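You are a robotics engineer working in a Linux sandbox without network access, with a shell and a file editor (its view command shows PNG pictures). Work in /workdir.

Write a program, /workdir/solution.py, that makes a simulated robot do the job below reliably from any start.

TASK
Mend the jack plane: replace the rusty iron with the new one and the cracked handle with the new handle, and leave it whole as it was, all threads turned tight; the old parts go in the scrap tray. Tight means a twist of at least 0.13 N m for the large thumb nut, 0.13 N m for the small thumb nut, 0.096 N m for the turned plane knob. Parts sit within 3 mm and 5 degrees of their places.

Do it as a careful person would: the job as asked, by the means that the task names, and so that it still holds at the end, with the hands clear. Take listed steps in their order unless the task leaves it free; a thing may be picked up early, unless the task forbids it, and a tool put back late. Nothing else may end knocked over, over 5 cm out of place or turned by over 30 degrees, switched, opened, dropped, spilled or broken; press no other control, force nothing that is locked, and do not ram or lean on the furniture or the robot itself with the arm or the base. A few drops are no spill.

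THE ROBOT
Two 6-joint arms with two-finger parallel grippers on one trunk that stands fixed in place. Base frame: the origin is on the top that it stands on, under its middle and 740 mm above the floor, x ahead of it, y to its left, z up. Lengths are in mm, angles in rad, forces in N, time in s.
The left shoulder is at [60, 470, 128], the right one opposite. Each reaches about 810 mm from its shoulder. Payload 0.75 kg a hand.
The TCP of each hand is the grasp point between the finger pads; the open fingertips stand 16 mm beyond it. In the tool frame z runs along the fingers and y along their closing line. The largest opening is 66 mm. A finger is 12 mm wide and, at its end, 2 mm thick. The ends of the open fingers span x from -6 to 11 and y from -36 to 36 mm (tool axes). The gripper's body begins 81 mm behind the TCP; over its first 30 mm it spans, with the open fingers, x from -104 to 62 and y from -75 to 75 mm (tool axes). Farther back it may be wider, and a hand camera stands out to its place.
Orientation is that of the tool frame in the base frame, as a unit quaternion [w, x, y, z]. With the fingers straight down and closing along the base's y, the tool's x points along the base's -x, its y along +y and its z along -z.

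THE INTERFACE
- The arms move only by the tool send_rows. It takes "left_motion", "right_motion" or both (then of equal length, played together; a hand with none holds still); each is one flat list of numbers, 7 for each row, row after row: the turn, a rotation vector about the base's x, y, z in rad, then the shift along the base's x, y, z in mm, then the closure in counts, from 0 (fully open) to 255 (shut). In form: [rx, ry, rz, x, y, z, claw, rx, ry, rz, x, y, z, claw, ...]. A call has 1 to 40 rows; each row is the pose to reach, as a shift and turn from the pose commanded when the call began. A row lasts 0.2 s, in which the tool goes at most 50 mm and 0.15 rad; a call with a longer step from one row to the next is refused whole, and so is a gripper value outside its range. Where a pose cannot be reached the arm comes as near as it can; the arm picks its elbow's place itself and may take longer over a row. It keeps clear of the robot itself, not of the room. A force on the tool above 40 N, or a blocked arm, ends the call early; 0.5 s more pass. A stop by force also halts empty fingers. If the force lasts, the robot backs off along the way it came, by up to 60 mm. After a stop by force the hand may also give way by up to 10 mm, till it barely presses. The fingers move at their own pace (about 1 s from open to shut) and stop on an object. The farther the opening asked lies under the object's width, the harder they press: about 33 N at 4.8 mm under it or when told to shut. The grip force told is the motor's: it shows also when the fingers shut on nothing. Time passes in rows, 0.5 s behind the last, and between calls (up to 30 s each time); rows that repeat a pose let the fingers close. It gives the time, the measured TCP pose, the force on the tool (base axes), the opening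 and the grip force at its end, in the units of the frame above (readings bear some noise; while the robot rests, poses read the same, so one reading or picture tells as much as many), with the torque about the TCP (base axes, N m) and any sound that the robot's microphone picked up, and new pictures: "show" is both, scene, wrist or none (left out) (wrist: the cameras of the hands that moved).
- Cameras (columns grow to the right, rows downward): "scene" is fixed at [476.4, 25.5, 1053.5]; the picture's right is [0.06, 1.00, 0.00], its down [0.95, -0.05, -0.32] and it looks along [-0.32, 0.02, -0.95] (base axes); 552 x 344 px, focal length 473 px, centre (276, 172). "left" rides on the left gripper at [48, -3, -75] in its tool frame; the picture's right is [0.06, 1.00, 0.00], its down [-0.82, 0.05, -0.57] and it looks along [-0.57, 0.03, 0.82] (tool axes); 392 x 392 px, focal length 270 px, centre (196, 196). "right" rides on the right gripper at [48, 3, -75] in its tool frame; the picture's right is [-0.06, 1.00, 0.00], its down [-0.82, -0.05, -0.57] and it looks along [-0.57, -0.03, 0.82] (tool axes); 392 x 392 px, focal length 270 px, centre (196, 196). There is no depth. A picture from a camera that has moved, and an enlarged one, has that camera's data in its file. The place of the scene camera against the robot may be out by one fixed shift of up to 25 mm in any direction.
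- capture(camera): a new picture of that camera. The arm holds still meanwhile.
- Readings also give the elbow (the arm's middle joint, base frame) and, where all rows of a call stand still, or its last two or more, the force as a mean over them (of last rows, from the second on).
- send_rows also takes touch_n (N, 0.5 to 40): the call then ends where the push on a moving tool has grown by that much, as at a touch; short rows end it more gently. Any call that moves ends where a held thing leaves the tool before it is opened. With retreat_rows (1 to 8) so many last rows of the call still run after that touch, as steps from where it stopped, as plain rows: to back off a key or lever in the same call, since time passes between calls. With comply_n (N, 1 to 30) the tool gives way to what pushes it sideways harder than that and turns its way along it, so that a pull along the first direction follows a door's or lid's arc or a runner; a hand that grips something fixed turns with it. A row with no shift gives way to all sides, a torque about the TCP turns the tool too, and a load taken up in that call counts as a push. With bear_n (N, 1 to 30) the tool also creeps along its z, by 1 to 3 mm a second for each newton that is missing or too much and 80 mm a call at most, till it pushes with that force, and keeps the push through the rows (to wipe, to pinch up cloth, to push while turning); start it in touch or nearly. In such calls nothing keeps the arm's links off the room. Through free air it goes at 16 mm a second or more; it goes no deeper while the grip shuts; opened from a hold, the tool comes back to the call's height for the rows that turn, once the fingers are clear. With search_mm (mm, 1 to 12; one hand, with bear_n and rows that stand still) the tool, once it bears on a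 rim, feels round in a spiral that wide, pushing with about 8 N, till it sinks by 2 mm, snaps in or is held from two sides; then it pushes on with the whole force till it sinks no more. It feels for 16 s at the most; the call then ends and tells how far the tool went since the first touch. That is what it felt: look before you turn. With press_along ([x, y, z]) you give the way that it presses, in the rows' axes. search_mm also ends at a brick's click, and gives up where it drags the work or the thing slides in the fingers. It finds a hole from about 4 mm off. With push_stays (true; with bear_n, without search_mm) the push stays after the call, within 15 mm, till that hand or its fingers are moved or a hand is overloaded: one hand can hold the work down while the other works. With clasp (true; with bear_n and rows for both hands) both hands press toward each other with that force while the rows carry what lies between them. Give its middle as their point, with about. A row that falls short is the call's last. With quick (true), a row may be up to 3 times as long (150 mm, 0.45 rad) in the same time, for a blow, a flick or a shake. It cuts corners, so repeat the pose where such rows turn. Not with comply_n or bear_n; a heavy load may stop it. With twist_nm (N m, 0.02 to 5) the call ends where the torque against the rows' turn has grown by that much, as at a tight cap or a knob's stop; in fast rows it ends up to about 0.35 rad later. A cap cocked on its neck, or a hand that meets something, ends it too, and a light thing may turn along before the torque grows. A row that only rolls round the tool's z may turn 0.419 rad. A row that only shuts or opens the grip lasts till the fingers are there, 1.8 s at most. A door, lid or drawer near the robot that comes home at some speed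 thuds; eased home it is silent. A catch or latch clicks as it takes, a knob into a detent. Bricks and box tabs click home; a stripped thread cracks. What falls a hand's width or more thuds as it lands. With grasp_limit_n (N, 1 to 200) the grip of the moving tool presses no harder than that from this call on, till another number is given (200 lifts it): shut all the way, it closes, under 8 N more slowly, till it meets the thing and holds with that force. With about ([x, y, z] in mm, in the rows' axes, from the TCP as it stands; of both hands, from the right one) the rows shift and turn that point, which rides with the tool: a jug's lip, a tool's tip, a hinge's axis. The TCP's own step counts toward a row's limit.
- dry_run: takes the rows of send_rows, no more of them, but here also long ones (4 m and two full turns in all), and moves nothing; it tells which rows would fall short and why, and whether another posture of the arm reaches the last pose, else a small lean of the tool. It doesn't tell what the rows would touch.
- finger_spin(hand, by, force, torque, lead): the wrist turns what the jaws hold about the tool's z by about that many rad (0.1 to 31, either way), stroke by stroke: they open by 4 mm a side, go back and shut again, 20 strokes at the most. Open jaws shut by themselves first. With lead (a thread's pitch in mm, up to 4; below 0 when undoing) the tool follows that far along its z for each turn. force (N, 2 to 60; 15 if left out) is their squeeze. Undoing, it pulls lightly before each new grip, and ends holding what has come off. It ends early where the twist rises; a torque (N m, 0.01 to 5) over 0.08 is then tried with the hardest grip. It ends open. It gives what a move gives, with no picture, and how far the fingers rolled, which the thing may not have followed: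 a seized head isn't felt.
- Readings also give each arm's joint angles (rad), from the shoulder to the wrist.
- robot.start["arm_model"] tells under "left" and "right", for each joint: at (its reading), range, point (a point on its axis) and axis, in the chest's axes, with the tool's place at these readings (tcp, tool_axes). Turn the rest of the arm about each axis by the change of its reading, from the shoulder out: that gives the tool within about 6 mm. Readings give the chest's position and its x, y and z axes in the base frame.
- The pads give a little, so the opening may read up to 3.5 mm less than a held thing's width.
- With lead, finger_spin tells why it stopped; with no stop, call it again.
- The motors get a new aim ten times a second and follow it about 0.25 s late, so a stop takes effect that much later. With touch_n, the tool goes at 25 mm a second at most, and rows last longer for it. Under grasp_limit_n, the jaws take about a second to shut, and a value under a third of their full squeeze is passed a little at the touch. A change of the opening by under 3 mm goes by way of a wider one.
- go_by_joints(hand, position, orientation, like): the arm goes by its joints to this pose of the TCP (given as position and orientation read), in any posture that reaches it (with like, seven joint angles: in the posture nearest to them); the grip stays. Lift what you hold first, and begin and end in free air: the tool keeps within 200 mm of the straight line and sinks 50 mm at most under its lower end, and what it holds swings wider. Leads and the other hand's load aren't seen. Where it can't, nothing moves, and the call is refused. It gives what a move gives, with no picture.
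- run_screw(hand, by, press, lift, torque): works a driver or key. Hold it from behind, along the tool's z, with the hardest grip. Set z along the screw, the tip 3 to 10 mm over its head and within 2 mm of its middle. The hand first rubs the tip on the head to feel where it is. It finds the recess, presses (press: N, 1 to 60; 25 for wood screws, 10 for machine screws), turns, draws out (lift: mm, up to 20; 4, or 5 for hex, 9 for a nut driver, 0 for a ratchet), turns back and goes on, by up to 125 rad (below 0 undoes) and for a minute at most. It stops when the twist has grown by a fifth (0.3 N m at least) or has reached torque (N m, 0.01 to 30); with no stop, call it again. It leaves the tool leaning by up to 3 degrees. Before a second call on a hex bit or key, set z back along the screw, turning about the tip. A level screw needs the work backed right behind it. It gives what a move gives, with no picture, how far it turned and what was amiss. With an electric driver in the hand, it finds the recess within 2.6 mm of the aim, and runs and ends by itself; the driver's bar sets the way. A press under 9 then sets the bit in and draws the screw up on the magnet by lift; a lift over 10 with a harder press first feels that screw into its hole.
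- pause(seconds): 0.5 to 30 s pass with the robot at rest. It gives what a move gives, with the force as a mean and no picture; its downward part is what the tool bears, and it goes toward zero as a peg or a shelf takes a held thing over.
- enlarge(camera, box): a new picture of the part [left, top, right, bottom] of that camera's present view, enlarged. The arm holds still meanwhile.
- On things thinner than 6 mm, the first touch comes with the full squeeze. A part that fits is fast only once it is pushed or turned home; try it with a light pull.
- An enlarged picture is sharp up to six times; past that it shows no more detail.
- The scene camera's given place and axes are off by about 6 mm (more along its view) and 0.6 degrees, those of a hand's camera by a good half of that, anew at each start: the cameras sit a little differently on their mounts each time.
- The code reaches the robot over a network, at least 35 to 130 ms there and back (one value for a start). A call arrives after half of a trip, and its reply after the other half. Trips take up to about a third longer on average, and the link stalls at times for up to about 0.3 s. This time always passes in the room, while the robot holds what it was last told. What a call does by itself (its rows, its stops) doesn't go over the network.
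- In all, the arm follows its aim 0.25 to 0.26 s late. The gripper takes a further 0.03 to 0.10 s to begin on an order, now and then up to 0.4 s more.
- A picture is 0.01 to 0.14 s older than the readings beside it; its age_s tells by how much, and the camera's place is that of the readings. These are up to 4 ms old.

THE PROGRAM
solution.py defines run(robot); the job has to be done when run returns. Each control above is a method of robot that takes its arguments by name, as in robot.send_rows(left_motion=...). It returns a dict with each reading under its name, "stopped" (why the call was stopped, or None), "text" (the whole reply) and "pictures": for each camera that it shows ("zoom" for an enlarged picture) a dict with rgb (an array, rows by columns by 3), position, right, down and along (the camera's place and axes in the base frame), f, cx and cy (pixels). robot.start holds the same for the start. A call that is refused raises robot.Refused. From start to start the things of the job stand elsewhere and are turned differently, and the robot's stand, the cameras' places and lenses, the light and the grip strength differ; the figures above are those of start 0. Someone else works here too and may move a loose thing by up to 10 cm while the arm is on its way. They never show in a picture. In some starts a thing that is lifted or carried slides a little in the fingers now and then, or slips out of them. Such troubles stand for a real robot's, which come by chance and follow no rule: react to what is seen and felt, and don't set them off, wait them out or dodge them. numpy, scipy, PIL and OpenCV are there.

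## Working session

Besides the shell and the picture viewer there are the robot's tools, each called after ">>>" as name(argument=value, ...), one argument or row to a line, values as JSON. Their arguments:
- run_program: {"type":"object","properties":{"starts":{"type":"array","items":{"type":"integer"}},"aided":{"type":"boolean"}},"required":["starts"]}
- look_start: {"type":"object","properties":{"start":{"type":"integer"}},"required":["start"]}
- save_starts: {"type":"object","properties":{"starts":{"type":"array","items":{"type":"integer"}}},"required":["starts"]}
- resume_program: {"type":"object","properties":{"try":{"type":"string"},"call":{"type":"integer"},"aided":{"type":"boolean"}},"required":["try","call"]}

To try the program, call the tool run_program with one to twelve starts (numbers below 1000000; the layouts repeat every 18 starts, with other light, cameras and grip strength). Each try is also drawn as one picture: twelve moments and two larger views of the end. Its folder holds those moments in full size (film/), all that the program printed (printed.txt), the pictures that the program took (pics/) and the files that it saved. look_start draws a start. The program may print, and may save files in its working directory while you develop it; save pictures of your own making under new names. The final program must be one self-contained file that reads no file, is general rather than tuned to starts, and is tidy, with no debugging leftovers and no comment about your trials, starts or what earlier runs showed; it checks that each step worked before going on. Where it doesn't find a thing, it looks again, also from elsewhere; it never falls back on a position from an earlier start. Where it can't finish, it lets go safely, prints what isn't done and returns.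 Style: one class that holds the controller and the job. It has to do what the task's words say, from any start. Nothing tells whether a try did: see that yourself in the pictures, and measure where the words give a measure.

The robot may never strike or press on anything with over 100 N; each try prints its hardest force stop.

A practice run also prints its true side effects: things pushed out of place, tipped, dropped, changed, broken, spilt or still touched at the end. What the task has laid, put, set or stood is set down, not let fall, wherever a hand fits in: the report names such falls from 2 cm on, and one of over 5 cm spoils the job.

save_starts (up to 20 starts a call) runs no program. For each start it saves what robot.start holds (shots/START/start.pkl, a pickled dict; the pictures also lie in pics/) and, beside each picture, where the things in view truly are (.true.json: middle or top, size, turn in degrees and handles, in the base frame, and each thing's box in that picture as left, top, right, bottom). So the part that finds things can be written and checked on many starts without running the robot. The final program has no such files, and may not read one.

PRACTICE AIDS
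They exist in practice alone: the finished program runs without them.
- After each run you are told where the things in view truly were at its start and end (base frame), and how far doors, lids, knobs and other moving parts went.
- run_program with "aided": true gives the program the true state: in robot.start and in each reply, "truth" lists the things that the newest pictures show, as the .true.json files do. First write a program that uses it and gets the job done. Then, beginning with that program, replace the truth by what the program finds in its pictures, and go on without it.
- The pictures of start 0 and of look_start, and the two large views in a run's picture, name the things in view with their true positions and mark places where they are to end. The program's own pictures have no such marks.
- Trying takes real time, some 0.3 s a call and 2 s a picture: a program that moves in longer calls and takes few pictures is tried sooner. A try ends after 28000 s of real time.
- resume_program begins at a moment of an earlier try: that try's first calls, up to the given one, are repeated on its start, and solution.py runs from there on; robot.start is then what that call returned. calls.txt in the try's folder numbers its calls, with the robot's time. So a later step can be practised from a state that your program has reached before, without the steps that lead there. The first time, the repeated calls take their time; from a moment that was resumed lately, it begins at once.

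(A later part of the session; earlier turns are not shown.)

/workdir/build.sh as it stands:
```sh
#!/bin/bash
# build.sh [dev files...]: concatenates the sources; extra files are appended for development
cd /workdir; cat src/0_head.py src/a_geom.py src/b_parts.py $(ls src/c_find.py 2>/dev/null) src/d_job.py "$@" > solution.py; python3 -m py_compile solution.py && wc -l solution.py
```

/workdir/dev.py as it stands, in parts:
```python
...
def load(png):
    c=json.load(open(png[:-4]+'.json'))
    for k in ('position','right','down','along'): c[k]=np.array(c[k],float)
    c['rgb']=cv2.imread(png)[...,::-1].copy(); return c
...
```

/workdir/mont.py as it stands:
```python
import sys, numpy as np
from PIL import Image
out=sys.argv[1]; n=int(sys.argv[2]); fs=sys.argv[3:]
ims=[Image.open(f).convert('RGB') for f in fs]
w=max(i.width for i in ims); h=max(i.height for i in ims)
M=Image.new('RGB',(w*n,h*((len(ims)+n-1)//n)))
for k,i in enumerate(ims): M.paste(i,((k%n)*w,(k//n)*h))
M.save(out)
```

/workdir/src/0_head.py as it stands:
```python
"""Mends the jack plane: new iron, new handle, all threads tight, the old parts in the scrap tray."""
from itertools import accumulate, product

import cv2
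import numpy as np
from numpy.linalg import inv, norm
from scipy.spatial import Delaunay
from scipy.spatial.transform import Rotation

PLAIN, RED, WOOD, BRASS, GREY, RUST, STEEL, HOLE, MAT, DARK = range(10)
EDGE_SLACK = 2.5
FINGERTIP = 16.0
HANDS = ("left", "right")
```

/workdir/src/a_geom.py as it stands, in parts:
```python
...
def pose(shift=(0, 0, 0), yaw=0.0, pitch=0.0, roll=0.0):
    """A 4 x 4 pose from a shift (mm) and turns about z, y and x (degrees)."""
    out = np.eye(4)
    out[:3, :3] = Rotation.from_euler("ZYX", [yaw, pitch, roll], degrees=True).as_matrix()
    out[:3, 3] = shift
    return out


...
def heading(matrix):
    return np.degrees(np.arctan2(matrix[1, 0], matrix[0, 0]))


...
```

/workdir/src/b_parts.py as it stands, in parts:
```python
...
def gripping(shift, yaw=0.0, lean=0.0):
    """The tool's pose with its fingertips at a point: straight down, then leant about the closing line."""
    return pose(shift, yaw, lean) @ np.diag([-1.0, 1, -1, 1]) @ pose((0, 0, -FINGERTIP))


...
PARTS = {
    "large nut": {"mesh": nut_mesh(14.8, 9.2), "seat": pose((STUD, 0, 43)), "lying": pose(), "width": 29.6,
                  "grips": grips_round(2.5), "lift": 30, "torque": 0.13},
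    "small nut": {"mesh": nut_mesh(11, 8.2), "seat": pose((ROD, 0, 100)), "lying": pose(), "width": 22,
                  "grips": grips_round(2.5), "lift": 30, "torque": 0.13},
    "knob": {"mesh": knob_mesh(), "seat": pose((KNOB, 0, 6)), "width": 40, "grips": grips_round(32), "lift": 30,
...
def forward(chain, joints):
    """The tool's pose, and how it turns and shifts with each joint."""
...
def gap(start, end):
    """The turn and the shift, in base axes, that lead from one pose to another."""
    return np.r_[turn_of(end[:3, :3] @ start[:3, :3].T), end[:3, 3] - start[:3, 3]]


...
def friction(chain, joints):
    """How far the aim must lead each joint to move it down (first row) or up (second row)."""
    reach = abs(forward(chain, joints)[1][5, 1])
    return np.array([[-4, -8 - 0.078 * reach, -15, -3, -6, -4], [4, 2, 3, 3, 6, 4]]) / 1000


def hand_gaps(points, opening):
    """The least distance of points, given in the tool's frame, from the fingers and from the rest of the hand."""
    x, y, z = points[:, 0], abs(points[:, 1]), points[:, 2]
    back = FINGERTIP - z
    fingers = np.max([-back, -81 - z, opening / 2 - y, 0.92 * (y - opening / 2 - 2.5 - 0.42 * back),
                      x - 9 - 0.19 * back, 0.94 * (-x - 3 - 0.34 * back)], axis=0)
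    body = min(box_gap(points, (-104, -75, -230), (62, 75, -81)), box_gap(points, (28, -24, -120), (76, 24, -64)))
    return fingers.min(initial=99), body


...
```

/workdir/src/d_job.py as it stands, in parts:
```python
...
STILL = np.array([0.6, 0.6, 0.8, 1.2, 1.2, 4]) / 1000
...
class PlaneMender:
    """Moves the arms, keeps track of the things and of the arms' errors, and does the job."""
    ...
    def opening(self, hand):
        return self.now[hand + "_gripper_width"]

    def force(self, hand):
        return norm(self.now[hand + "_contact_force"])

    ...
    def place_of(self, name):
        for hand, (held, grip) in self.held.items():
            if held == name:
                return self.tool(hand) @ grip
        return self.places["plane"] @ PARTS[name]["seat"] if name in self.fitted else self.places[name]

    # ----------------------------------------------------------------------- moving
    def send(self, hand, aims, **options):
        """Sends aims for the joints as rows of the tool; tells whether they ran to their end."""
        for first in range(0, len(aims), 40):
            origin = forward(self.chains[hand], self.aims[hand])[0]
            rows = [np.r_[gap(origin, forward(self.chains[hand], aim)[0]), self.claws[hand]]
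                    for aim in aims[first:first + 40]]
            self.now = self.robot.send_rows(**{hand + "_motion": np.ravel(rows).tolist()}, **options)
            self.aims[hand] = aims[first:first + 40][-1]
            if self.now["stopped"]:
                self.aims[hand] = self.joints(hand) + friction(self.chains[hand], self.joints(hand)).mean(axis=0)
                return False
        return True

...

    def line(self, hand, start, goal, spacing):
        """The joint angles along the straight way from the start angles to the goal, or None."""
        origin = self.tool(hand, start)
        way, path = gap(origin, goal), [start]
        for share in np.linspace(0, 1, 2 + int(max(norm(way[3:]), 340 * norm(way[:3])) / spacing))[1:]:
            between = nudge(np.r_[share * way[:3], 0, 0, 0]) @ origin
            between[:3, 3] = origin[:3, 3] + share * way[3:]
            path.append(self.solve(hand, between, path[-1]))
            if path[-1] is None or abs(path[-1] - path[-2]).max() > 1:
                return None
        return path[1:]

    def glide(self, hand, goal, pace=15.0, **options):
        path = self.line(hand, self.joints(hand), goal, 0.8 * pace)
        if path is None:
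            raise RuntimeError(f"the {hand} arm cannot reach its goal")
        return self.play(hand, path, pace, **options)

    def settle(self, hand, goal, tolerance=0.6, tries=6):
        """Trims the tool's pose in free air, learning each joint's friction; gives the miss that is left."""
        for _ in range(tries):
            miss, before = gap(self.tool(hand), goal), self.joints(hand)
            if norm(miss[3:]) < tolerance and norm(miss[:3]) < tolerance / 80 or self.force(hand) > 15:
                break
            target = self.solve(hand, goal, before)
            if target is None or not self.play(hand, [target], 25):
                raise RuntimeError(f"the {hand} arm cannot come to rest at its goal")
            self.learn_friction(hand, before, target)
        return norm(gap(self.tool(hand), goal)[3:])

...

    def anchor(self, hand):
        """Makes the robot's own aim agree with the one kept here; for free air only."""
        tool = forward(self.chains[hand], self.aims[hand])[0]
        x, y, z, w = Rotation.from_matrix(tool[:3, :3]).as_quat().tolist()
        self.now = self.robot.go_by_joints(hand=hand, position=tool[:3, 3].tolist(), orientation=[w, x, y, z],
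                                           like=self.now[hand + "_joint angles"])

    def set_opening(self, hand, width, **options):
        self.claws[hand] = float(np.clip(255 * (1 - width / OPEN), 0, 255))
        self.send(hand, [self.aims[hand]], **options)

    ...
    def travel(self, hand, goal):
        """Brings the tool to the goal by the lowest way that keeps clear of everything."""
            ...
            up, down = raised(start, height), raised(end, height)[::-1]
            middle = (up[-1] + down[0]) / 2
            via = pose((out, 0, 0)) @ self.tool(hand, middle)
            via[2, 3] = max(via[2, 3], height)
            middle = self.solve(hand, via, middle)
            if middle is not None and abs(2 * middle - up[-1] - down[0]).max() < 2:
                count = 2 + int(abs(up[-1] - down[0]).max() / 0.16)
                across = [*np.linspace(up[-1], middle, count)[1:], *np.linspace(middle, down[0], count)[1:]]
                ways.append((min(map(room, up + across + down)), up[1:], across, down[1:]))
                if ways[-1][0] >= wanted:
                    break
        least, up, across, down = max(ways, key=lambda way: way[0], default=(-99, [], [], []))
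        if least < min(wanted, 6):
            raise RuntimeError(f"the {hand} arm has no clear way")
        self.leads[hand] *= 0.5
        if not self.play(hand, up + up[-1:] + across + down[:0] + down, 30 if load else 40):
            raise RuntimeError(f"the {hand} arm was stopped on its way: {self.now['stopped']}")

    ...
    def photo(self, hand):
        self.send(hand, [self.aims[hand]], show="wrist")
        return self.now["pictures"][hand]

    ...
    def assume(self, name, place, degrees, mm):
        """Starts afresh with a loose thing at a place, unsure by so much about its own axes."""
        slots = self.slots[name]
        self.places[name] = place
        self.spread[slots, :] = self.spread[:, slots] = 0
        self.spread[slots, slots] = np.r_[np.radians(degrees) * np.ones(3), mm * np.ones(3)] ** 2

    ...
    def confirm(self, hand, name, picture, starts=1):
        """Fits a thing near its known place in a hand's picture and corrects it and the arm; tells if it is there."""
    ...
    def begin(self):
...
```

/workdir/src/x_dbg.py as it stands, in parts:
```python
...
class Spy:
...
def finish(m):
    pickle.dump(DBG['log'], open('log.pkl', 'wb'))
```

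View /tmp/m.png

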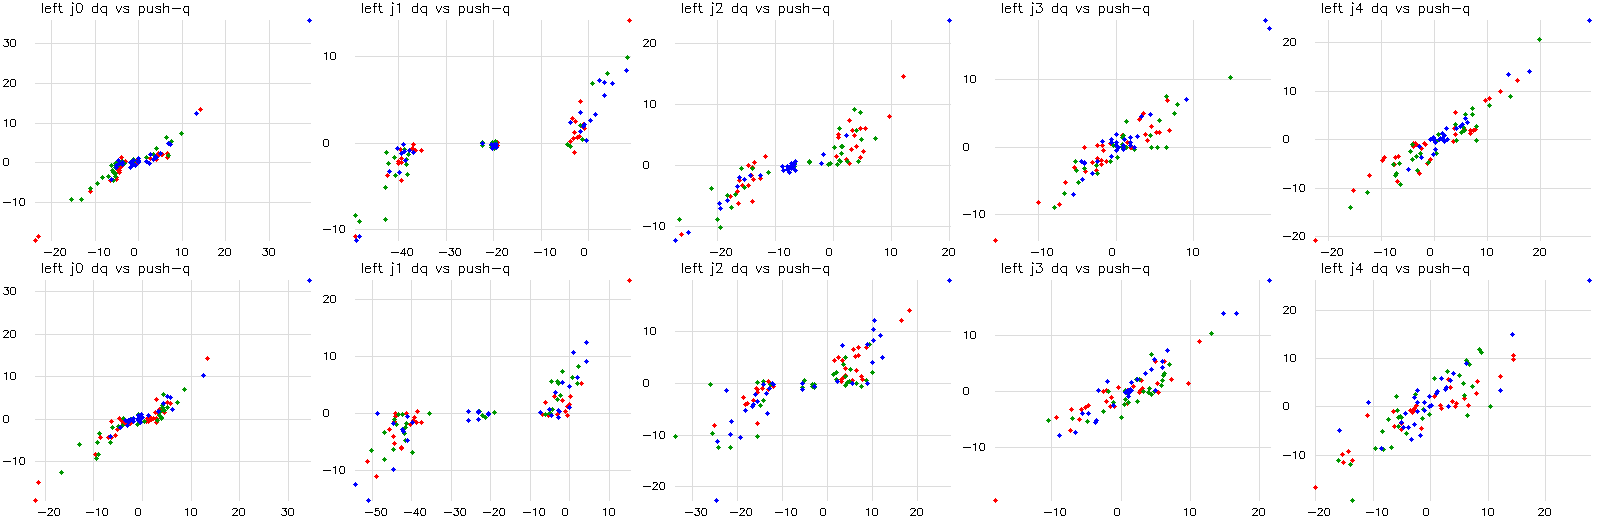

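```bash
cd /workdir
python3 - <<'E'
s=open('src/b_parts.py').read()
s=s.replace("return np.array([[-4, -8 - 0.078 * reach, -15, -3, -6, -4], [4, 2, 3, 3, 6, 4]]) / 1000","return np.array([[-3.5, -5 - 0.078 * reach, -11.5, -1.5, -2.2, -3], [3, -5, 0, 1.5, 2.2, 3]]) / 1000")
open('src/b_parts.py','w').write(s)
s=open('src/d_job.py').read()
a=s.index('    def send('); b=s.index('    def line(')
s=s[:a]+'''    def edges(self, hand, joints):
        """The aims at which the joints come to rest at these angles, on their way down and on their way up."""
        return joints + friction(self.chains[hand], joints) + self.leads[hand]

    def send(self, hand, aims, **options):
        """Sends aims for the joints as rows of the tool; tells whether they ran to their end."""
        for first in range(0, len(aims), 40):
            origin = forward(self.chains[hand], self.aims[hand])[0]
            rows = [np.r_[gap(origin, forward(self.chains[hand], aim)[0]), self.claws[hand]]
                    for aim in aims[first:first + 40]]
            self.now = self.robot.send_rows(**{hand + "_motion": np.ravel(rows).tolist()}, **options)
            self.aims[hand] = aims[first:first + 40][-1]
            if self.now["stopped"]:
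                self.aims[hand] = self.joints(hand)
                return False
        return True

    def play(self, hand, path, pace=40.0, relax=True, **options):
        """Takes the joints through the path, each led by as much as its friction needs, and then eases the lead."""
        last, aims = self.joints(hand), [self.aims[hand]]
        for joints in path:
            down, up = self.edges(hand, joints)
            moving = abs(joints - last) > STILL
            aim = np.where(moving, np.where(joints > last, up, down), aims[-1])
            last = np.where(moving, joints, last)
            sweep = forward(self.chains[hand], (aim + aims[-1]) / 2)[1] @ (aim - aims[-1])
            count = int(np.ceil(max(norm(sweep[3:]) / pace, norm(sweep[:3]) * 340 / pace, 0.5)))
            aims.extend(np.linspace(aims[-1], aim, count + 1)[1:])
        aims += aims[-1:] * 2 + [self.edges(hand, last).mean(axis=0) if relax else aims[-1]]
        return self.send(hand, aims[1:], **options)

'''+s[b:]
a=s.index('    def settle('); b=s.index('    def anchor(')
s=s[:a]+'''    def settle(self, hand, goal, tolerance=0.6, depth=FINGERTIP, tries=7):
        """Trims the tool's pose in free air with the fewest joints that will do, and learns their friction.

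        The tolerance holds sideways for a point at that depth along the fingers. Tells whether it was met."""
        scale = 1 / np.r_[np.radians([0.9, 0.9, 1.0]), 1, 1, 2.5] / tolerance
        point = pose((0, 0, depth))
        for attempt in range(tries + 1):
            joints, tool = self.joints(hand), self.tool(hand)
            miss = scale * gap(tool @ point, goal @ point)
            if max(norm(miss[:3]), norm(miss[3:5]), abs(miss[5])) < 1:
                return True
            if attempt == tries or self.force(hand) > 15:
                return False
            slopes = forward(self.chains[hand], joints)[1]
            slopes[3:] += np.cross(slopes[:3].T, depth * tool[:3, 2]).T
            step = quietest_step(slopes * scale[:, None], miss)
            pushed = self.edges(hand, joints + step)
            if not self.play(hand, [joints + step], 25):
                raise RuntimeError(f"the {hand} arm was stopped: {self.now['stopped']}")
            short = np.clip(joints + step - self.joints(hand), -0.006, 0.006)
            self.leads[hand] = np.clip(self.leads[hand] + 0.5 * short * [step < -STILL, step > STILL], -0.02, 0.02)

'''.replace("            pushed = self.edges(hand, joints + step)\n","")+s[b:]
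s=s.replace("        self.leads[hand] *= 0.5\n","        self.leads[hand] *= 0.8\n").replace("across + down[:0] + down","across + down")
open('src/d_job.py','w').write(s)
s=open('src/b_parts.py').read()
s=s.replace('''def hand_gaps(''','''def quietest_step(slopes, miss):
    """The step of some of the joints that leaves the least miss, given that each moved joint scatters."""
    steps = [np.linalg.lstsq(slopes * chosen, miss, rcond=None)[0] * chosen
             for chosen in np.array(list(product((0, 1), repeat=6)))[1:]]
    scatter = (0.0016 * norm(slopes, axis=0)) ** 2
    return min(steps, key=lambda step: norm(slopes @ step - miss) ** 2 + scatter @ (step != 0))


def hand_gaps(''')
open('src/b_parts.py','w').write(s)
E
cat > src/x_exp4.py <<'E'
def run(robot):
    m = PlaneMender(Spy(robot))
    try: exp(m, robot)
    except Exception: print(traceback.format_exc())
    finish(m); print('\n' * 2000)
def tru(m, *names):
    return ' '.join(f"{t['name'][:5]} {t['centre']} {t['yaw']} {t['tilt']}" for t in m.now.get('truth', []) if any(n in t['name'] for n in names))
def exp(m, robot):
    tr = {t['name']: t for t in robot.start['truth']}
    t = tr['jack plane']; P0 = pose((*t['centre'][:2], 0), t['yaw'])
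    m.assume('plane', P0, (0.1, 0.1, 1), (2, 2, 0.2))
    m.begin()
    h = 'left'
    for k, (x, y, z, yaw) in enumerate(((130, 0, 200, 180), (40, -70, 170, 110), (0, 30, 140, 220))):
        m.travel(h, P0 @ gripping((x, y, z), yaw))
        m.confirm(h, 'plane', m.photo(h), 20 if k == 0 else 1)
    name = {87: 'large nut', 111: 'small nut', 73: 'knob'}[t['yaw']]; W = PARTS[name]['width'] + 10
    Z = 32 if name == 'knob' else 3; key = 'knob' if name == 'knob' else name.split()[0]
    def at(z, yaw=None):
        P = m.place_of(name)
        return P @ gripping((0, 0, z), heading(inv(P) @ m.tool(h)) + 180 if yaw is None else yaw)
    m.set_opening(h, W)
    m.travel(h, at(Z + 47, 90)); m.confirm(h, 'plane', m.photo(h))
    m.glide(h, at(Z + 22, 90)); m.confirm(h, 'plane', m.photo(h))
    m.glide(h, at(Z, 90), 8); m.settle(h, at(Z, 90), 0.6); m.confirm(h, 'plane', m.photo(h))
    def roll(a, n, hold=2, **kw):
        aims = [m.aims[h] + np.r_[0, 0, 0, 0, 0, a * (k + 1) / n] for k in range(n)]
        return m.send(h, aims + aims[-1:] * hold, **kw)
    def st(tag): print('>>', tag, 'j5', m.joints(h)[5].round(3), 'lag', (m.aims[h][5] - m.joints(h)[5]).round(3), 'w', m.opening(h), 'G', m.now[h + '_grasp_force'], 'F', m.now[h + '_contact_force'], 'Tz', m.now[h + '_torque'][2], 'rel', (inv(m.place_of(name)) @ m.tool(h))[:3, 3], tru(m, 'jack', key), [k + str(m.now[k]) for k in m.now if 'sound' in k or 'hear' in k])
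    def look():
        m.spread[m.slots['plane'], m.slots['plane']] += np.r_[0, 0, 0.004, 0.7, 0.7, 0] ** 2
        return m.confirm(h, 'plane', m.photo(h))
    def pull():
        T0, a0 = m.tool(h), m.aims[h]
        m.glide(h, pose((0, 0, 7)) @ T0, 8, relax=False); rise = m.tool(h)[2, 3] - T0[2, 3]; print('>> pull', rise.round(2), m.now[h + '_contact_force'])
        if rise < 4: m.send(h, [a0] * 2)
        return rise > 4
    A = 4.0
    if name != 'knob':
        for k in range(20):
            m.settle(h, at(Z + A / 6.28 * k), 0.8)
            m.set_opening(h, 0); roll(A, 11, show='wrist'); st(f'stroke {k}')
            if k > 4 and pull(): break
            m.set_opening(h, W); roll(-A, 11); look()
        top = (inv(m.place_of(name)) @ m.tool(h))[2, 3] - 16 - 7
        m.glide(h, at(top + 25), 8); m.fitted.discard(name); m.fitted.add(name); m.photo(h); st('lifted')
        m.settle(h, at(top + 25)); look(); m.glide(h, at(top + 4), 8); m.settle(h, at(top + 4), 0.4); m.photo(h); st('above')
        m.glide(h, at(top - 5), 5, relax=False, show='wrist'); st('pressed')
        roll(-A, 14, show='wrist'); st('first')
        m.send(h, [m.edges(h, m.joints(h)).mean(0)] * 2)
        if pull(): return
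        for k in range(1, 22):
            m.set_opening(h, W); roll(A, 11); look()
            m.settle(h, at(max(Z, top - A / 6.28 * k)), 0.8)
            m.set_opening(h, 0, grasp_limit_n=10); ok = roll(-A, 14, show='wrist', twist_nm=0.1); st(f'on {k}')
            if not ok or abs(m.aims[h][5] - m.joints(h)[5]) > 0.02: break
    else: roll(A, 11)
    m.set_opening(h, W, grasp_limit_n=200); roll(1.5 - m.aims[h][5], 12); look(); m.settle(h, at(Z), 0.6)
    m.set_opening(h, 0)
    for k in range(22):
        roll(-0.1, 1, show='wrist'); st(f'tight {k}')
    m.set_opening(h, W); m.photo(h); st('open')
E
sed -i 's/^wrap(.confirm.*/&/' src/x_dbg.py; ./build.sh src/x_dbg.py src/x_exp4.py
```

```text
885 solution.py
```

>>> run_program(
  starts=[10,2,4],
  aided=true,
)

```text
start 10: the program ran to its end; ended at 181 s after 101 calls; force stops 0; side effects: pl wheel is still touched; picture: runs/015_start10/film.png
truly, at the start (base frame, mm): jack plane middle [169.0, 76.0, 54.0], turned 87.0 degrees; new iron middle [267.0, 362.0, 14.0], turned 101.0 degrees; lever cap middle [168.0, 53.0, 26.0], turned 87.0 degrees; new handle middle [48.0, 234.0, 47.0], turned 34.0 degrees; turned plane knob middle [164.0, -44.0, 32.0], turned 87.0 degrees; large thumb nut middle [168.0, 60.0, 50.0], turned 87.0 degrees; small thumb nut middle [174.0, 174.0, 107.0], turned 87.0 degrees; rusty iron middle [168.0, 59.0, 16.0], turned 87.0 degrees; cracked handle middle [174.0, 174.0, 53.0], turned 87.0 degrees; scrap top [160.0, -230.0, 4.0], turned 90.0 degrees; iron rest middle [237.0, 356.0, 6.0], turned 101.0 degrees; scrap tray middle [160.0, -230.0, 14.0], turned 90.0 degrees
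truly, at the end (base frame, mm): jack plane middle [167.0, 81.0, 54.0], turned 86.0 degrees; new iron middle [267.0, 362.0, 14.0], turned 101.0 degrees; lever cap middle [165.0, 58.0, 26.0], turned 86.0 degrees; new handle middle [48.0, 234.0, 47.0], turned 34.0 degrees; turned plane knob middle [159.0, -38.0, 32.0], turned 86.0 degrees; large thumb nut middle [163.0, 62.0, 64.0], turned -15.0 degrees; small thumb nut middle [173.0, 179.0, 107.0], turned 86.0 degrees; rusty iron middle [166.0, 64.0, 16.0], turned 86.0 degrees; cracked handle middle [173.0, 179.0, 53.0], turned 86.0 degrees; scrap top [160.0, -230.0, 4.0], turned 90.0 degrees; scrap tray middle [160.0, -230.0, 14.0], turned 90.0 degrees; iron rest middle [237.0, 356.0, 6.0], turned 101.0 degrees; plane leaflet middle [-227.0, 171.0, 133.0], turned 93.0 degrees
0.3, 15.5] w 27.9
>> pressed j5 2.11 lag 0.0 w 27.9 G 33.1 F [-2.1, 0.3, 15.5] Tz 0.0 rel [-2.14  0.11 26.05] jack  [167.0, 81.0, 54.0] 86.0 0 large [165.0, 62.0, 58.0] -146.0 7 []
>> first j5 -1.887 lag -0.003 w 27.9 G 33.0 F [-3.0, 0.3, 11.5] Tz -0.01 rel [-3.93  1.91 25.87] jack  [167.0, 81.0, 54.0] 86.0 0 large [163.0, 61.0, 58.0] -14.0 2 []
[100-101 t181] glide left at [162.  64.  76.] miss [-0.27 -0.07  0.01] [ 0.02 -0.25  1.06] F [-0.3, -0.4, -3.3] w 27.9
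>> pull 5.94 [-0.3, -0.4, -3.3]

start 2: the program ran to its end; ended at 346 s after 199 calls; force stops 0; side effects: pl nut is still touched; picture: runs/015_start2/film.png
truly, at the start (base frame, mm): jack plane middle [161.0, 28.0, 54.0], turned 111.0 degrees; new iron middle [262.0, 318.0, 14.0], turned 107.0 degrees; lever cap middle [170.0, 7.0, 26.0], turned 111.0 degrees; new handle middle [33.0, 146.0, 47.0], turned -96.0 degrees; turned plane knob middle [205.0, -84.0, 32.0], turned 111.0 degrees; large thumb nut middle [167.0, 13.0, 50.0], turned 111.0 degrees; small thumb nut middle [125.0, 119.0, 107.0], turned 111.0 degrees; rusty iron middle [167.0, 13.0, 16.0], turned 111.0 degrees; cracked handle middle [125.0, 119.0, 53.0], turned 111.0 degrees; scrap top [160.0, -230.0, 4.0], turned 90.0 degrees; iron rest middle [233.0, 309.0, 6.0], turned 107.0 degrees; scrap tray middle [160.0, -230.0, 14.0], turned 90.0 degrees
truly, at the end (base frame, mm): jack plane middle [166.0, 16.0, 54.0], turned 108.0 degrees; new iron middle [262.0, 318.0, 14.0], turned 107.0 degrees; lever cap middle [173.0, -6.0, 26.0], turned 108.0 degrees; new handle middle [33.0, 146.0, 47.0], turned -96.0 degrees; turned plane knob middle [202.0, -99.0, 32.0], turned 108.0 degrees; large thumb nut middle [171.0, 0.0, 50.0], turned 108.0 degrees; small thumb nut middle [136.0, 109.0, 107.0], turned -152.0 degrees; rusty iron middle [171.0, -1.0, 16.0], turned 108.0 degrees; cracked handle middle [136.0, 109.0, 53.0], turned 108.0 degrees; scrap top [160.0, -230.0, 4.0], turned 90.0 degrees; iron rest middle [233.0, 309.0, 6.0], turned 107.0 degrees; plane leaflet middle [-196.0, -7.0, 133.0], turned 90.0 degrees; scrap tray middle [160.0, -230.0, 14.0], turned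 90.0 degrees
20 j5 -0.567 lag -0.004 w 0.0 G 23.9 F [-0.5, 0.0, 4.0] Tz 0.03 rel [ 1.43 -2.53 21.91] jack  [159.0, 23.0, 54.0] 111.0 0 small [125.0, 115.0, 107.0] -149.0 0 []
>> tight 21 j5 -0.675 lag 0.004 w 0.0 G 23.5 F [-1.5, 0.6, -1.1] Tz 0.02 rel [ 1.79 -2.54 21.94] jack  [159.0, 23.0, 54.0] 111.0 0 small [125.0, 115.0, 107.0] -149.0 0 []
>> open j5 -0.675 lag 0.004 w 32.0 G 0.0 F [-0.9, 0.6, 1.5] Tz 0.03 rel [ 2.47 -1.74 22.13] jack  [166.0, 16.0, 54.0] 108.0 0 small [136.0, 109.0, 107.0] -152.0 0 []

start 4: the program ran to its end; ended at 102 s after 64 calls; force stops 0; side effects: pl knob is still touched; picture: runs/015_start4/film.png
truly, at the start (base frame, mm): jack plane middle [154.0, 81.0, 54.0], turned 73.0 degrees; new iron middle [241.0, 388.0, 14.0], turned 96.0 degrees; lever cap middle [148.0, 59.0, 26.0], turned 73.0 degrees; new handle middle [-23.0, 178.0, 47.0], turned 81.0 degrees; turned plane knob middle [120.0, -34.0, 32.0], turned 73.0 degrees; large thumb nut middle [149.0, 65.0, 50.0], turned 73.0 degrees; small thumb nut middle [182.0, 174.0, 107.0], turned 73.0 degrees; rusty iron middle [149.0, 65.0, 16.0], turned 73.0 degrees; cracked handle middle [182.0, 174.0, 53.0], turned 73.0 degrees; scrap tray middle [160.0, -230.0, 14.0], turned 90.0 degrees; iron rest middle [211.0, 385.0, 6.0], turned 96.0 degrees
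truly, at the end (base frame, mm): jack plane middle [163.0, 60.0, 54.0], turned 84.0 degrees; new iron middle [241.0, 388.0, 14.0], turned 96.0 degrees; lever cap middle [160.0, 38.0, 26.0], turned 84.0 degrees; new handle middle [-23.0, 178.0, 47.0], turned 81.0 degrees; turned plane knob middle [150.0, -59.0, 32.0], turned 86.0 degrees; large thumb nut middle [161.0, 45.0, 50.0], turned 84.0 degrees; small thumb nut middle [173.0, 158.0, 107.0], turned 84.0 degrees; rusty iron middle [161.0, 44.0, 16.0], turned 84.0 degrees; cracked handle middle [173.0, 158.0, 53.0], turned 84.0 degrees; scrap top [160.0, -230.0, 4.0], turned 90.0 degrees; scrap tray middle [160.0, -230.0, 14.0], turned 90.0 degrees; plane leaflet middle [-227.0, -31.0, 133.0], turned 85.0 degrees; iron rest middle [211.0, 385.0, 6.0], turned 96.0 degrees
0 0 []
>> tight 20 j5 -0.6 lag 0.005 w 0.0 G 24.7 F [-0.5, 4.2, 0.6] Tz 0.01 rel [-1.51  4.54 54.06] jack  [158.0, 67.0, 54.0] 78.0 0 turne [133.0, -51.0, 32.0] 81.0 0 []
>> tight 21 j5 -0.707 lag 0.012 w 0.0 G 25.0 F [-0.4, 0.0, 1.4] Tz 0.01 rel [-2.34  4.79 55.28] jack  [158.0, 67.0, 54.0] 78.0 0 turne [133.0, -51.0, 32.0] 81.0 0 []
>> open j5 -0.707 lag 0.012 w 49.1 G 0.0 F [-1.9, 8.6, 1.0] Tz 0.11 rel [-1.42  8.31 55.07] jack  [163.0, 60.0, 54.0] 84.0 0 turne [150.0, -59.0, 32.0] 86.0 0 []
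```

```bash
cd /workdir; for s in 10 2 4; do echo == $s; grep -a -E '>>|STOP' runs/015_start$s/printed.txt | sed -e 's/\[\]//; s/  */ /g; s/\.0\b//g' | cut -c1-175 | awk -v s=$s '(s==10 && NR>3)||(s==2 && NR>5 && NR<50)||(s==4 && NR<12)'; done
```

```text
== 10
>> stroke 3 j5 2.051 lag 0.008 w 28.9 G 33.5 F [-0.2, -0.5, 1.1] Tz -0.05 rel [ 0.56 0.16 21.64] jack [169, 76, 54] 87 0 large [168, 60, 52] -79 0 
>> stroke 4 j5 2.07 lag 0.011 w 28.1 G 32.8 F [0.1, -0.7, -0.1] Tz -0.05 rel [ 0.82 0.08 22.48] jack [169, 75, 54] 87 0 large [168, 59, 53] 150 0 
>> stroke 5 j5 2.072 lag 0.009 w 28.9 G 33.2 F [1, -0.9, 0.6] Tz -0.07 rel [ 1.1 0.11 22.74] jack [169, 76, 54] 87 0 large [168, 60, 54] 19 0 
>> pull 0.45 [-0.2, 0.5, -18.1]
>> stroke 6 j5 2.084 lag 0.008 w 28.3 G 33.3 F [1.4, -1.3, -0.2] Tz -0.05 rel [ 0.41 0.21 23.59] jack [168, 77, 54] 87 0 large [167, 61, 54] -114 0 
>> pull 0.64 [-1.1, 1.6, -17.7]
>> stroke 7 j5 2.089 lag 0.003 w 28.9 G 32.8 F [-0.8, 1.3, 0.1] Tz -0.01 rel [ 1.35 -0.01 24.9 ] jack [168, 79, 54] 87 0 large [167, 63, 55] 115 0 
>> pull 0.43 [-1.1, 0.7, -14.1]
>> stroke 8 j5 2.094 lag 0.003 w 29 G 33.3 F [0, 1.8, 0.5] Tz -0.06 rel [ 1.42 0. 24.54] jack [167, 81, 54] 87 0 large [166, 65, 55] -15 0 
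>> pull 0.23 [-0.1, 0.5, -14.9]
>> stroke 9 j5 2.107 lag 0.005 w 27.9 G 32.9 F [0.2, -0.6, 0.3] Tz 0 rel [ 0.6 -0.24 25.59] jack [167, 81, 54] 86 0 large [166, 65, 56] -147 1 
>> pull 5.93 [0.3, 0.8, -3.4]
>> lifted j5 2.108 lag 0.002 w 27.9 G 33.6 F [-0.9, 0.9, -2.1] Tz 0.01 rel [ 0.74 -0.38 48.69] jack [167, 81, 54] 86 0 large [166, 65, 79] -146 1 
>> above j5 2.112 lag -0.002 w 27.9 G 32.6 F [0.4, -1.4, 0.4] Tz -0.07 rel [-0.26 -0.04 29.32] jack [167, 81, 54] 86 0 large [165, 64, 59] -146 1 
>> pressed j5 2.11 lag 0 w 27.9 G 33.1 F [-2.1, 0.3, 15.5] Tz 0 rel [-2.14 0.11 26.05] jack [167, 81, 54] 86 0 large [165, 62, 58] -146 7 
>> first j5 -1.887 lag -0.003 w 27.9 G 33 F [-3, 0.3, 11.5] Tz -0.01 rel [-3.93 1.91 25.87] jack [167, 81, 54] 86 0 large [163, 61, 58] -14 2 
>> pull 5.94 [-0.3, -0.4, -3.3]
== 2
>> stroke 5 j5 2.571 lag 0.006 w 20.6 G 29.3 F [-0.7, 2.2, 4.2] Tz -0.06 rel [ 0.32 -1.07 22.17] jack [161, 28, 54] 111 0 small [126, 119, 111] 44 0 
>> pull 3.41 [0.8, 0.9, -14.1]
>> stroke 6 j5 2.574 lag 0.004 w 20.7 G 30.1 F [0.8, -1.5, 1.9] Tz -0.04 rel [ 0.32 -0.08 23.04] jack [161, 28, 54] 112 0 small [125, 119, 111] -86 0 
>> pull 2.15 [0.3, -0.5, -12.6]
>> stroke 7 j5 2.567 lag 0.008 w 20.6 G 30.4 F [-0.2, 0.4, 0.2] Tz -0.02 rel [ 0.05 -0.63 24.64] jack [161, 28, 54] 111 0 small [125, 119, 112] 143 0 
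>> pull 2.23 [0.4, -0.4, -12.9]
>> stroke 8 j5 2.578 lag 0.004 w 21 G 29.9 F [-0.3, -0.5, 0.9] Tz -0.04 rel [ 0.33 -0.24 25.44] jack [161, 31, 54] 111 0 small [125, 122, 112] 12 0 
>> pull 1.19 [1.1, -0.4, -12.7]
>> stroke 9 j5 2.58 lag 0.004 w 20.3 G 30.4 F [-0.7, -1.2, -0.1] Tz 0 rel [ 0.72 -0.41 25.71] jack [160, 33, 54] 111 0 small [124, 124, 113] -119 1 
>> pull 5.08 [-0.8, 0.3, -2.5]
>> lifted j5 2.581 lag 0.003 w 20.6 G 30 F [-0.6, -2, 0.1] Tz -0.01 rel [ 1.05 0.04 47.81] jack [160, 33, 54] 111 0 small [124, 125, 135] -119 1 
>> above j5 2.578 lag -0.001 w 20.6 G 30.3 F [0.2, -0.4, -0.2] Tz 0 rel [-0.22 0.01 28.36] jack [160, 33, 54] 111 0 small [124, 124, 116] -119 0 
>> pressed j5 2.585 lag 0.001 w 20.6 G 30.1 F [0, 4.1, 19] Tz 0.04 rel [-0.03 -0.56 24.63] jack [160, 33, 54] 111 0 small [124, 124, 113] -120 0 
>> first j5 -1.419 lag 0.005 w 20.4 G 30.1 F [0, 2.6, 17] Tz 0.01 rel [ 0.43 -0.41 23.46] jack [160, 33, 54] 111 0 small [124, 124, 112] 8 0 
>> pull 1.99 [0.9, -0.4, -13.4]
>> on 1 j5 -1.428 lag 0 w 21.4 G 8 F [0.4, -3.3, -0.8] Tz 0.01 rel [ 0.56 -0.44 23.91] jack [159, 35, 54] 111 0 small [124, 126, 112] 140 0 
>> on 2 j5 -1.426 lag -0.002 w 21.1 G 8 F [-1.2, 3.6, -0.2] Tz 0.05 rel [ 0.97 0.17 23.91] jack [159, 36, 54] 111 0 small [124, 127, 111] -84 0 
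>> on 3 j5 -1.426 lag -0.004 w 21.3 G 8.5 F [-0.1, 0.9, -0.3] Tz 0.08 rel [ 0.59 0.4 23.06] jack [159, 36, 54] 111 0 small [124, 127, 110] 48 0 
>> on 4 j5 -1.422 lag -0.008 w 20.9 G 9.5 F [0.5, -0.8, -0.7] Tz 0.02 rel [ 0.59 -0.47 22.8 ] jack [159, 36, 54] 111 0 small [124, 127, 110] -175 0 
>> on 5 j5 -1.428 lag 0 w 21.4 G 8.7 F [-1.5, -0.7, 0.4] Tz 0 rel [ 0.79 1.57 20.69] jack [159, 36, 54] 111 0 small [123, 128, 109] -44 0 
>> on 6 j5 -1.429 lag 0.001 w 21.3 G 8.6 F [0.3, -4.5, 0.6] Tz 0 rel [ 0.41 0.6 19.98] jack [159, 36, 54] 111 0 small [123, 128, 108] 90 0 
>> on 7 j5 -1.426 lag -0.002 w 21 G 8.8 F [0, -0.3, 0.9] Tz 0.02 rel [ 0.29 1.19 20.35] jack [159, 37, 54] 111 0 small [124, 128, 108] -140 0 
>> on 8 j5 -1.421 lag -0.007 w 21.4 G 7.8 F [0.4, 1.3, 0.6] Tz 0.04 rel [ 0.44 0.71 20.79] jack [159, 37, 54] 111 0 small [123, 128, 107] -7 0 
 [164] send_rows {'show': 'wrist', 'twist_nm': 0.1} STOP stopped in row 12 (left hand): the torque grew by the amount asked; the commanded pose is now the measured one | time:
>> on 9 j5 -0.258 lag 0 w 21 G 9 F [-0.1, 0, 0.1] Tz -0.04 rel [ 0.8 -0.01 20.4 ] jack [159, 37, 54] 111 0 small [124, 129, 107] -135 0 
>> tight 0 j5 1.463 lag -0.05 w 20.8 G 30.2 F [0.4, 1.8, -4.3] Tz 0.09 rel [ 0.87 -0.17 21.1 ] jack [158, 38, 54] 111 0 small [123, 130, 107] -135 0 
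>> tight 1 j5 1.361 lag -0.048 w 20.3 G 30.5 F [-0.3, 1.5, -4.2] Tz 0.13 rel [ 0.82 -0.01 21.42] jack [158, 38, 54] 111 0 small [123, 130, 107] -135 0 
>> tight 2 j5 1.265 lag -0.052 w 20.3 G 29.9 F [-0.4, 3, -0.6] Tz 0.21 rel [ 0.9 0.28 21.44] jack [158, 38, 54] 111 0 small [123, 130, 107] -138 0 
>> tight 3 j5 1.173 lag -0.06 w 20.4 G 29.8 F [0.1, 4.5, -0.1] Tz 0.29 rel [ 1.03 0.19 21.46] jack [159, 38, 54] 111 0 small [124, 130, 107] -141 0 
>> tight 4 j5 1.063 lag -0.05 w 20.5 G 29.4 F [-0.8, 4, -0.5] Tz 0.28 rel [ 0.96 0.01 21.47] jack [159, 38, 54] 110 0 small [125, 130, 107] -143 0 
>> tight 5 j5 0.969 lag -0.056 w 20.8 G 29.8 F [-0.7, 3.5, 0] Tz 0.25 rel [ 1. -0.18 21.46] jack [159, 37, 54] 110 0 small [126, 129, 107] -144 0 
>> tight 6 j5 0.853 lag -0.04 w 20.3 G 29.9 F [-1.8, 3.1, 2.8] Tz 0.16 rel [ 1. 0.36 21.54] jack [159, 36, 54] 110 0 small [126, 128, 107] -144 0 
>> tight 7 j5 0.766 lag -0.053 w 20.2 G 29.9 F [-1.6, 2.6, 4.5] Tz 0.19 rel [ 0.94 0.07 21.34] jack [160, 35, 54] 110 0 small [127, 127, 107] -145 0 
>> tight 8 j5 0.653 lag -0.04 w 20 G 30.1 F [-0.7, 3.4, 4.1] Tz 0.14 rel [ 1.36 0.04 21.35] jack [160, 34, 54] 109 0 small [127, 127, 107] -145 0 
>> tight 9 j5 0.569 lag -0.056 w 19.4 G 30.4 F [0.2, 2.6, 2.3] Tz 0.37 rel [ 0.72 -0.93 21.31] jack [160, 33, 54] 109 0 small [129, 125, 107] -147 0 
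>> tight 10 j5 0.449 lag -0.036 w 18.7 G 30 F [1.8, 3.2, 4.4] Tz 0.11 rel [ 0.73 -1.13 21.37] jack [160, 32, 54] 109 0 small [129, 124, 107] -151 0 
>> tight 11 j5 0.349 lag -0.036 w 17.9 G 30.1 F [0.6, 2.8, 3.3] Tz 0.14 rel [ 0.81 -0.66 21.39] jack [160, 30, 54] 109 0 small [128, 123, 107] -150 0 
>> tight 12 j5 0.26 lag -0.047 w 17.4 G 30.5 F [0.5, 2.5, 2.3] Tz 0.3 rel [ 0.86 -0.82 21.34] jack [160, 29, 54] 109 0 small [128, 122, 107] -151 0 
>> tight 13 j5 0.14 lag -0.027 w 15.8 G 29.9 F [0.3, 2.9, 4.4] Tz 0.08 rel [ 0.95 -1.32 21.4 ] jack [160, 28, 54] 109 0 small [128, 121, 107] -151 0 
>> tight 14 j5 0.047 lag -0.034 w 14.2 G 30.5 F [0.4, 4, 3] Tz 0.17 rel [ 1.01 -1.44 21.49] jack [160, 27, 54] 109 0 small [128, 120, 107] -151 0 
>> tight 15 j5 -0.066 lag -0.021 w 12.5 G 29.7 F [1.4, 4.9, 3.8] Tz -0.05 rel [ 0.91 -2.27 21.59] jack [160, 26, 54] 109 0 small [127, 119, 107] -151 0 
>> tight 16 j5 -0.169 lag -0.018 w 10.2 G 29.7 F [0.5, 3.6, 2.3] Tz 0.02 rel [ 1.02 -2.38 21.73] jack [159, 25, 54] 110 0 small [126, 117, 107] -150 0 
 [193] send_rows {'show': 'wrist'} STOP stopped in row 3 (left hand): the held thing left the tool; the commanded pose is now the measured one | time: 339.5 / left joints allo
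>> tight 17 j5 -0.271 lag 0 w 0 G 23.3 F [-1, 1.6, 1.7] Tz -0.03 rel [ 1.17 -1.96 22.02] jack [159, 23, 54] 111 0 small [125, 115, 107] -149 0 
== 4
>> tight 0 j5 1.449 lag -0.048 w 37.4 G 31.8 F [-2, 6, 0] Tz 0.67 rel [ 0. 1.54 49.37] jack [154, 81, 54] 73 0 turne [118, -34, 32] 73 0 
>> tight 1 j5 1.353 lag -0.052 w 37.5 G 32.4 F [-2.4, 6.6, -0.2] Tz 0.64 rel [-0.37 3.3 49.57] jack [154, 81, 54] 73 0 turne [118, -34, 32] 73 0 
>> tight 2 j5 1.23 lag -0.029 w 37.3 G 32.2 F [-3.6, 3.2, 1.3] Tz 0.3 rel [-0.8 4.15 49.57] jack [155, 80, 54] 73 0 turne [119, -35, 32] 73 0 
>> tight 3 j5 1.134 lag -0.033 w 36.9 G 32.1 F [-2.8, 2.8, 6.2] Tz 0.46 rel [-0.96 4.64 49.57] jack [155, 79, 54] 73 0 turne [120, -36, 32] 73 0 
>> tight 4 j5 1.047 lag -0.046 w 36.3 G 31.7 F [-3.6, 4.2, 0.1] Tz 0.59 rel [-0.9 5.14 49.71] jack [155, 78, 54] 74 0 turne [122, -37, 32] 74 0 
>> tight 5 j5 0.911 lag -0.01 w 33 G 31.7 F [-1.8, 3.3, 3.3] Tz 0.17 rel [-0.53 4.13 49.4 ] jack [156, 75, 54] 75 0 turne [125, -41, 32] 75 0 
>> tight 6 j5 0.815 lag -0.014 w 31.4 G 32.3 F [-1.4, 4.7, 1.6] Tz 0.22 rel [ 0.3 4.15 49.58] jack [156, 75, 54] 75 0 turne [126, -41, 32] 75 0 
 [48] send_rows {'show': 'wrist'} STOP stopped in row 3 (left hand): the held thing left the tool; the commanded pose is now the measured one | time: 83 / left joints allow a 
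>> tight 7 j5 0.705 lag 0 w 0 G 25.1 F [-0.1, -1.6, -0.4] Tz 0.02 rel [-1.56 3.92 49.87] jack [158, 67, 54] 78 0 turne [133, -51, 32] 81 0 
>> tight 8 j5 0.606 lag -0.001 w 0 G 25.4 F [-0.2, -1.1, 0.8] Tz 0.03 rel [-1.6 4.22 49.76] jack [158, 67, 54] 78 0 turne [133, -51, 32] 81 0 
>> tight 9 j5 0.508 lag -0.003 w 0 G 25 F [0.4, -0.7, 1.2] Tz 0 rel [-1.58 4.45 49.75] jack [158, 67, 54] 78 0 turne [133, -51, 32] 81 0 
```

```bash
cd /workdir
python3 - <<'E'
import pickle
for s in (10,2,4):
    L=pickle.load(open(f'/workdir/runs/015_start{s}/log.pkl','rb')); keys=set()
    for n,k,kw,r in L: keys|=set(r)
    print(s,[k for k in keys if not k.startswith(('left_','right_'))])
    for n,k,kw,r in L:
        for l in r['text'].split('\n'):
            if not l.startswith(('left','right','chest','time','stop')): print(n,l[:150])
E
ls runs/015_start10/pics | grep left.png | tail -7;  cd runs/015_start10; python3 ../../mont.py /tmp/m.png 4 $(ls pics/*left.png | tail -5 | head -4)
```

```text
10 ['time', "left joints allow a turn about the tool's z of", 'stopped', 'chest axes', 'chest position', "right joints allow a turn about the tool's z of", 'text']
2 ['stopped in row 12 (left hand)', 'time', "left joints allow a turn about the tool's z of", 'stopped', 'chest axes', 'chest position', "right joints allow a turn about the tool's z of", 'stopped in row 3 (left hand)', 'text']
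4 ['time', "left joints allow a turn about the tool's z of", 'stopped', 'chest axes', 'chest position', "right joints allow a turn about the tool's z of", 'stopped in row 3 (left hand)', 'text']
108_left.png
112_left.png
115_left.png
118_left.png
121_left.png
122_left.png
124_left.png
```

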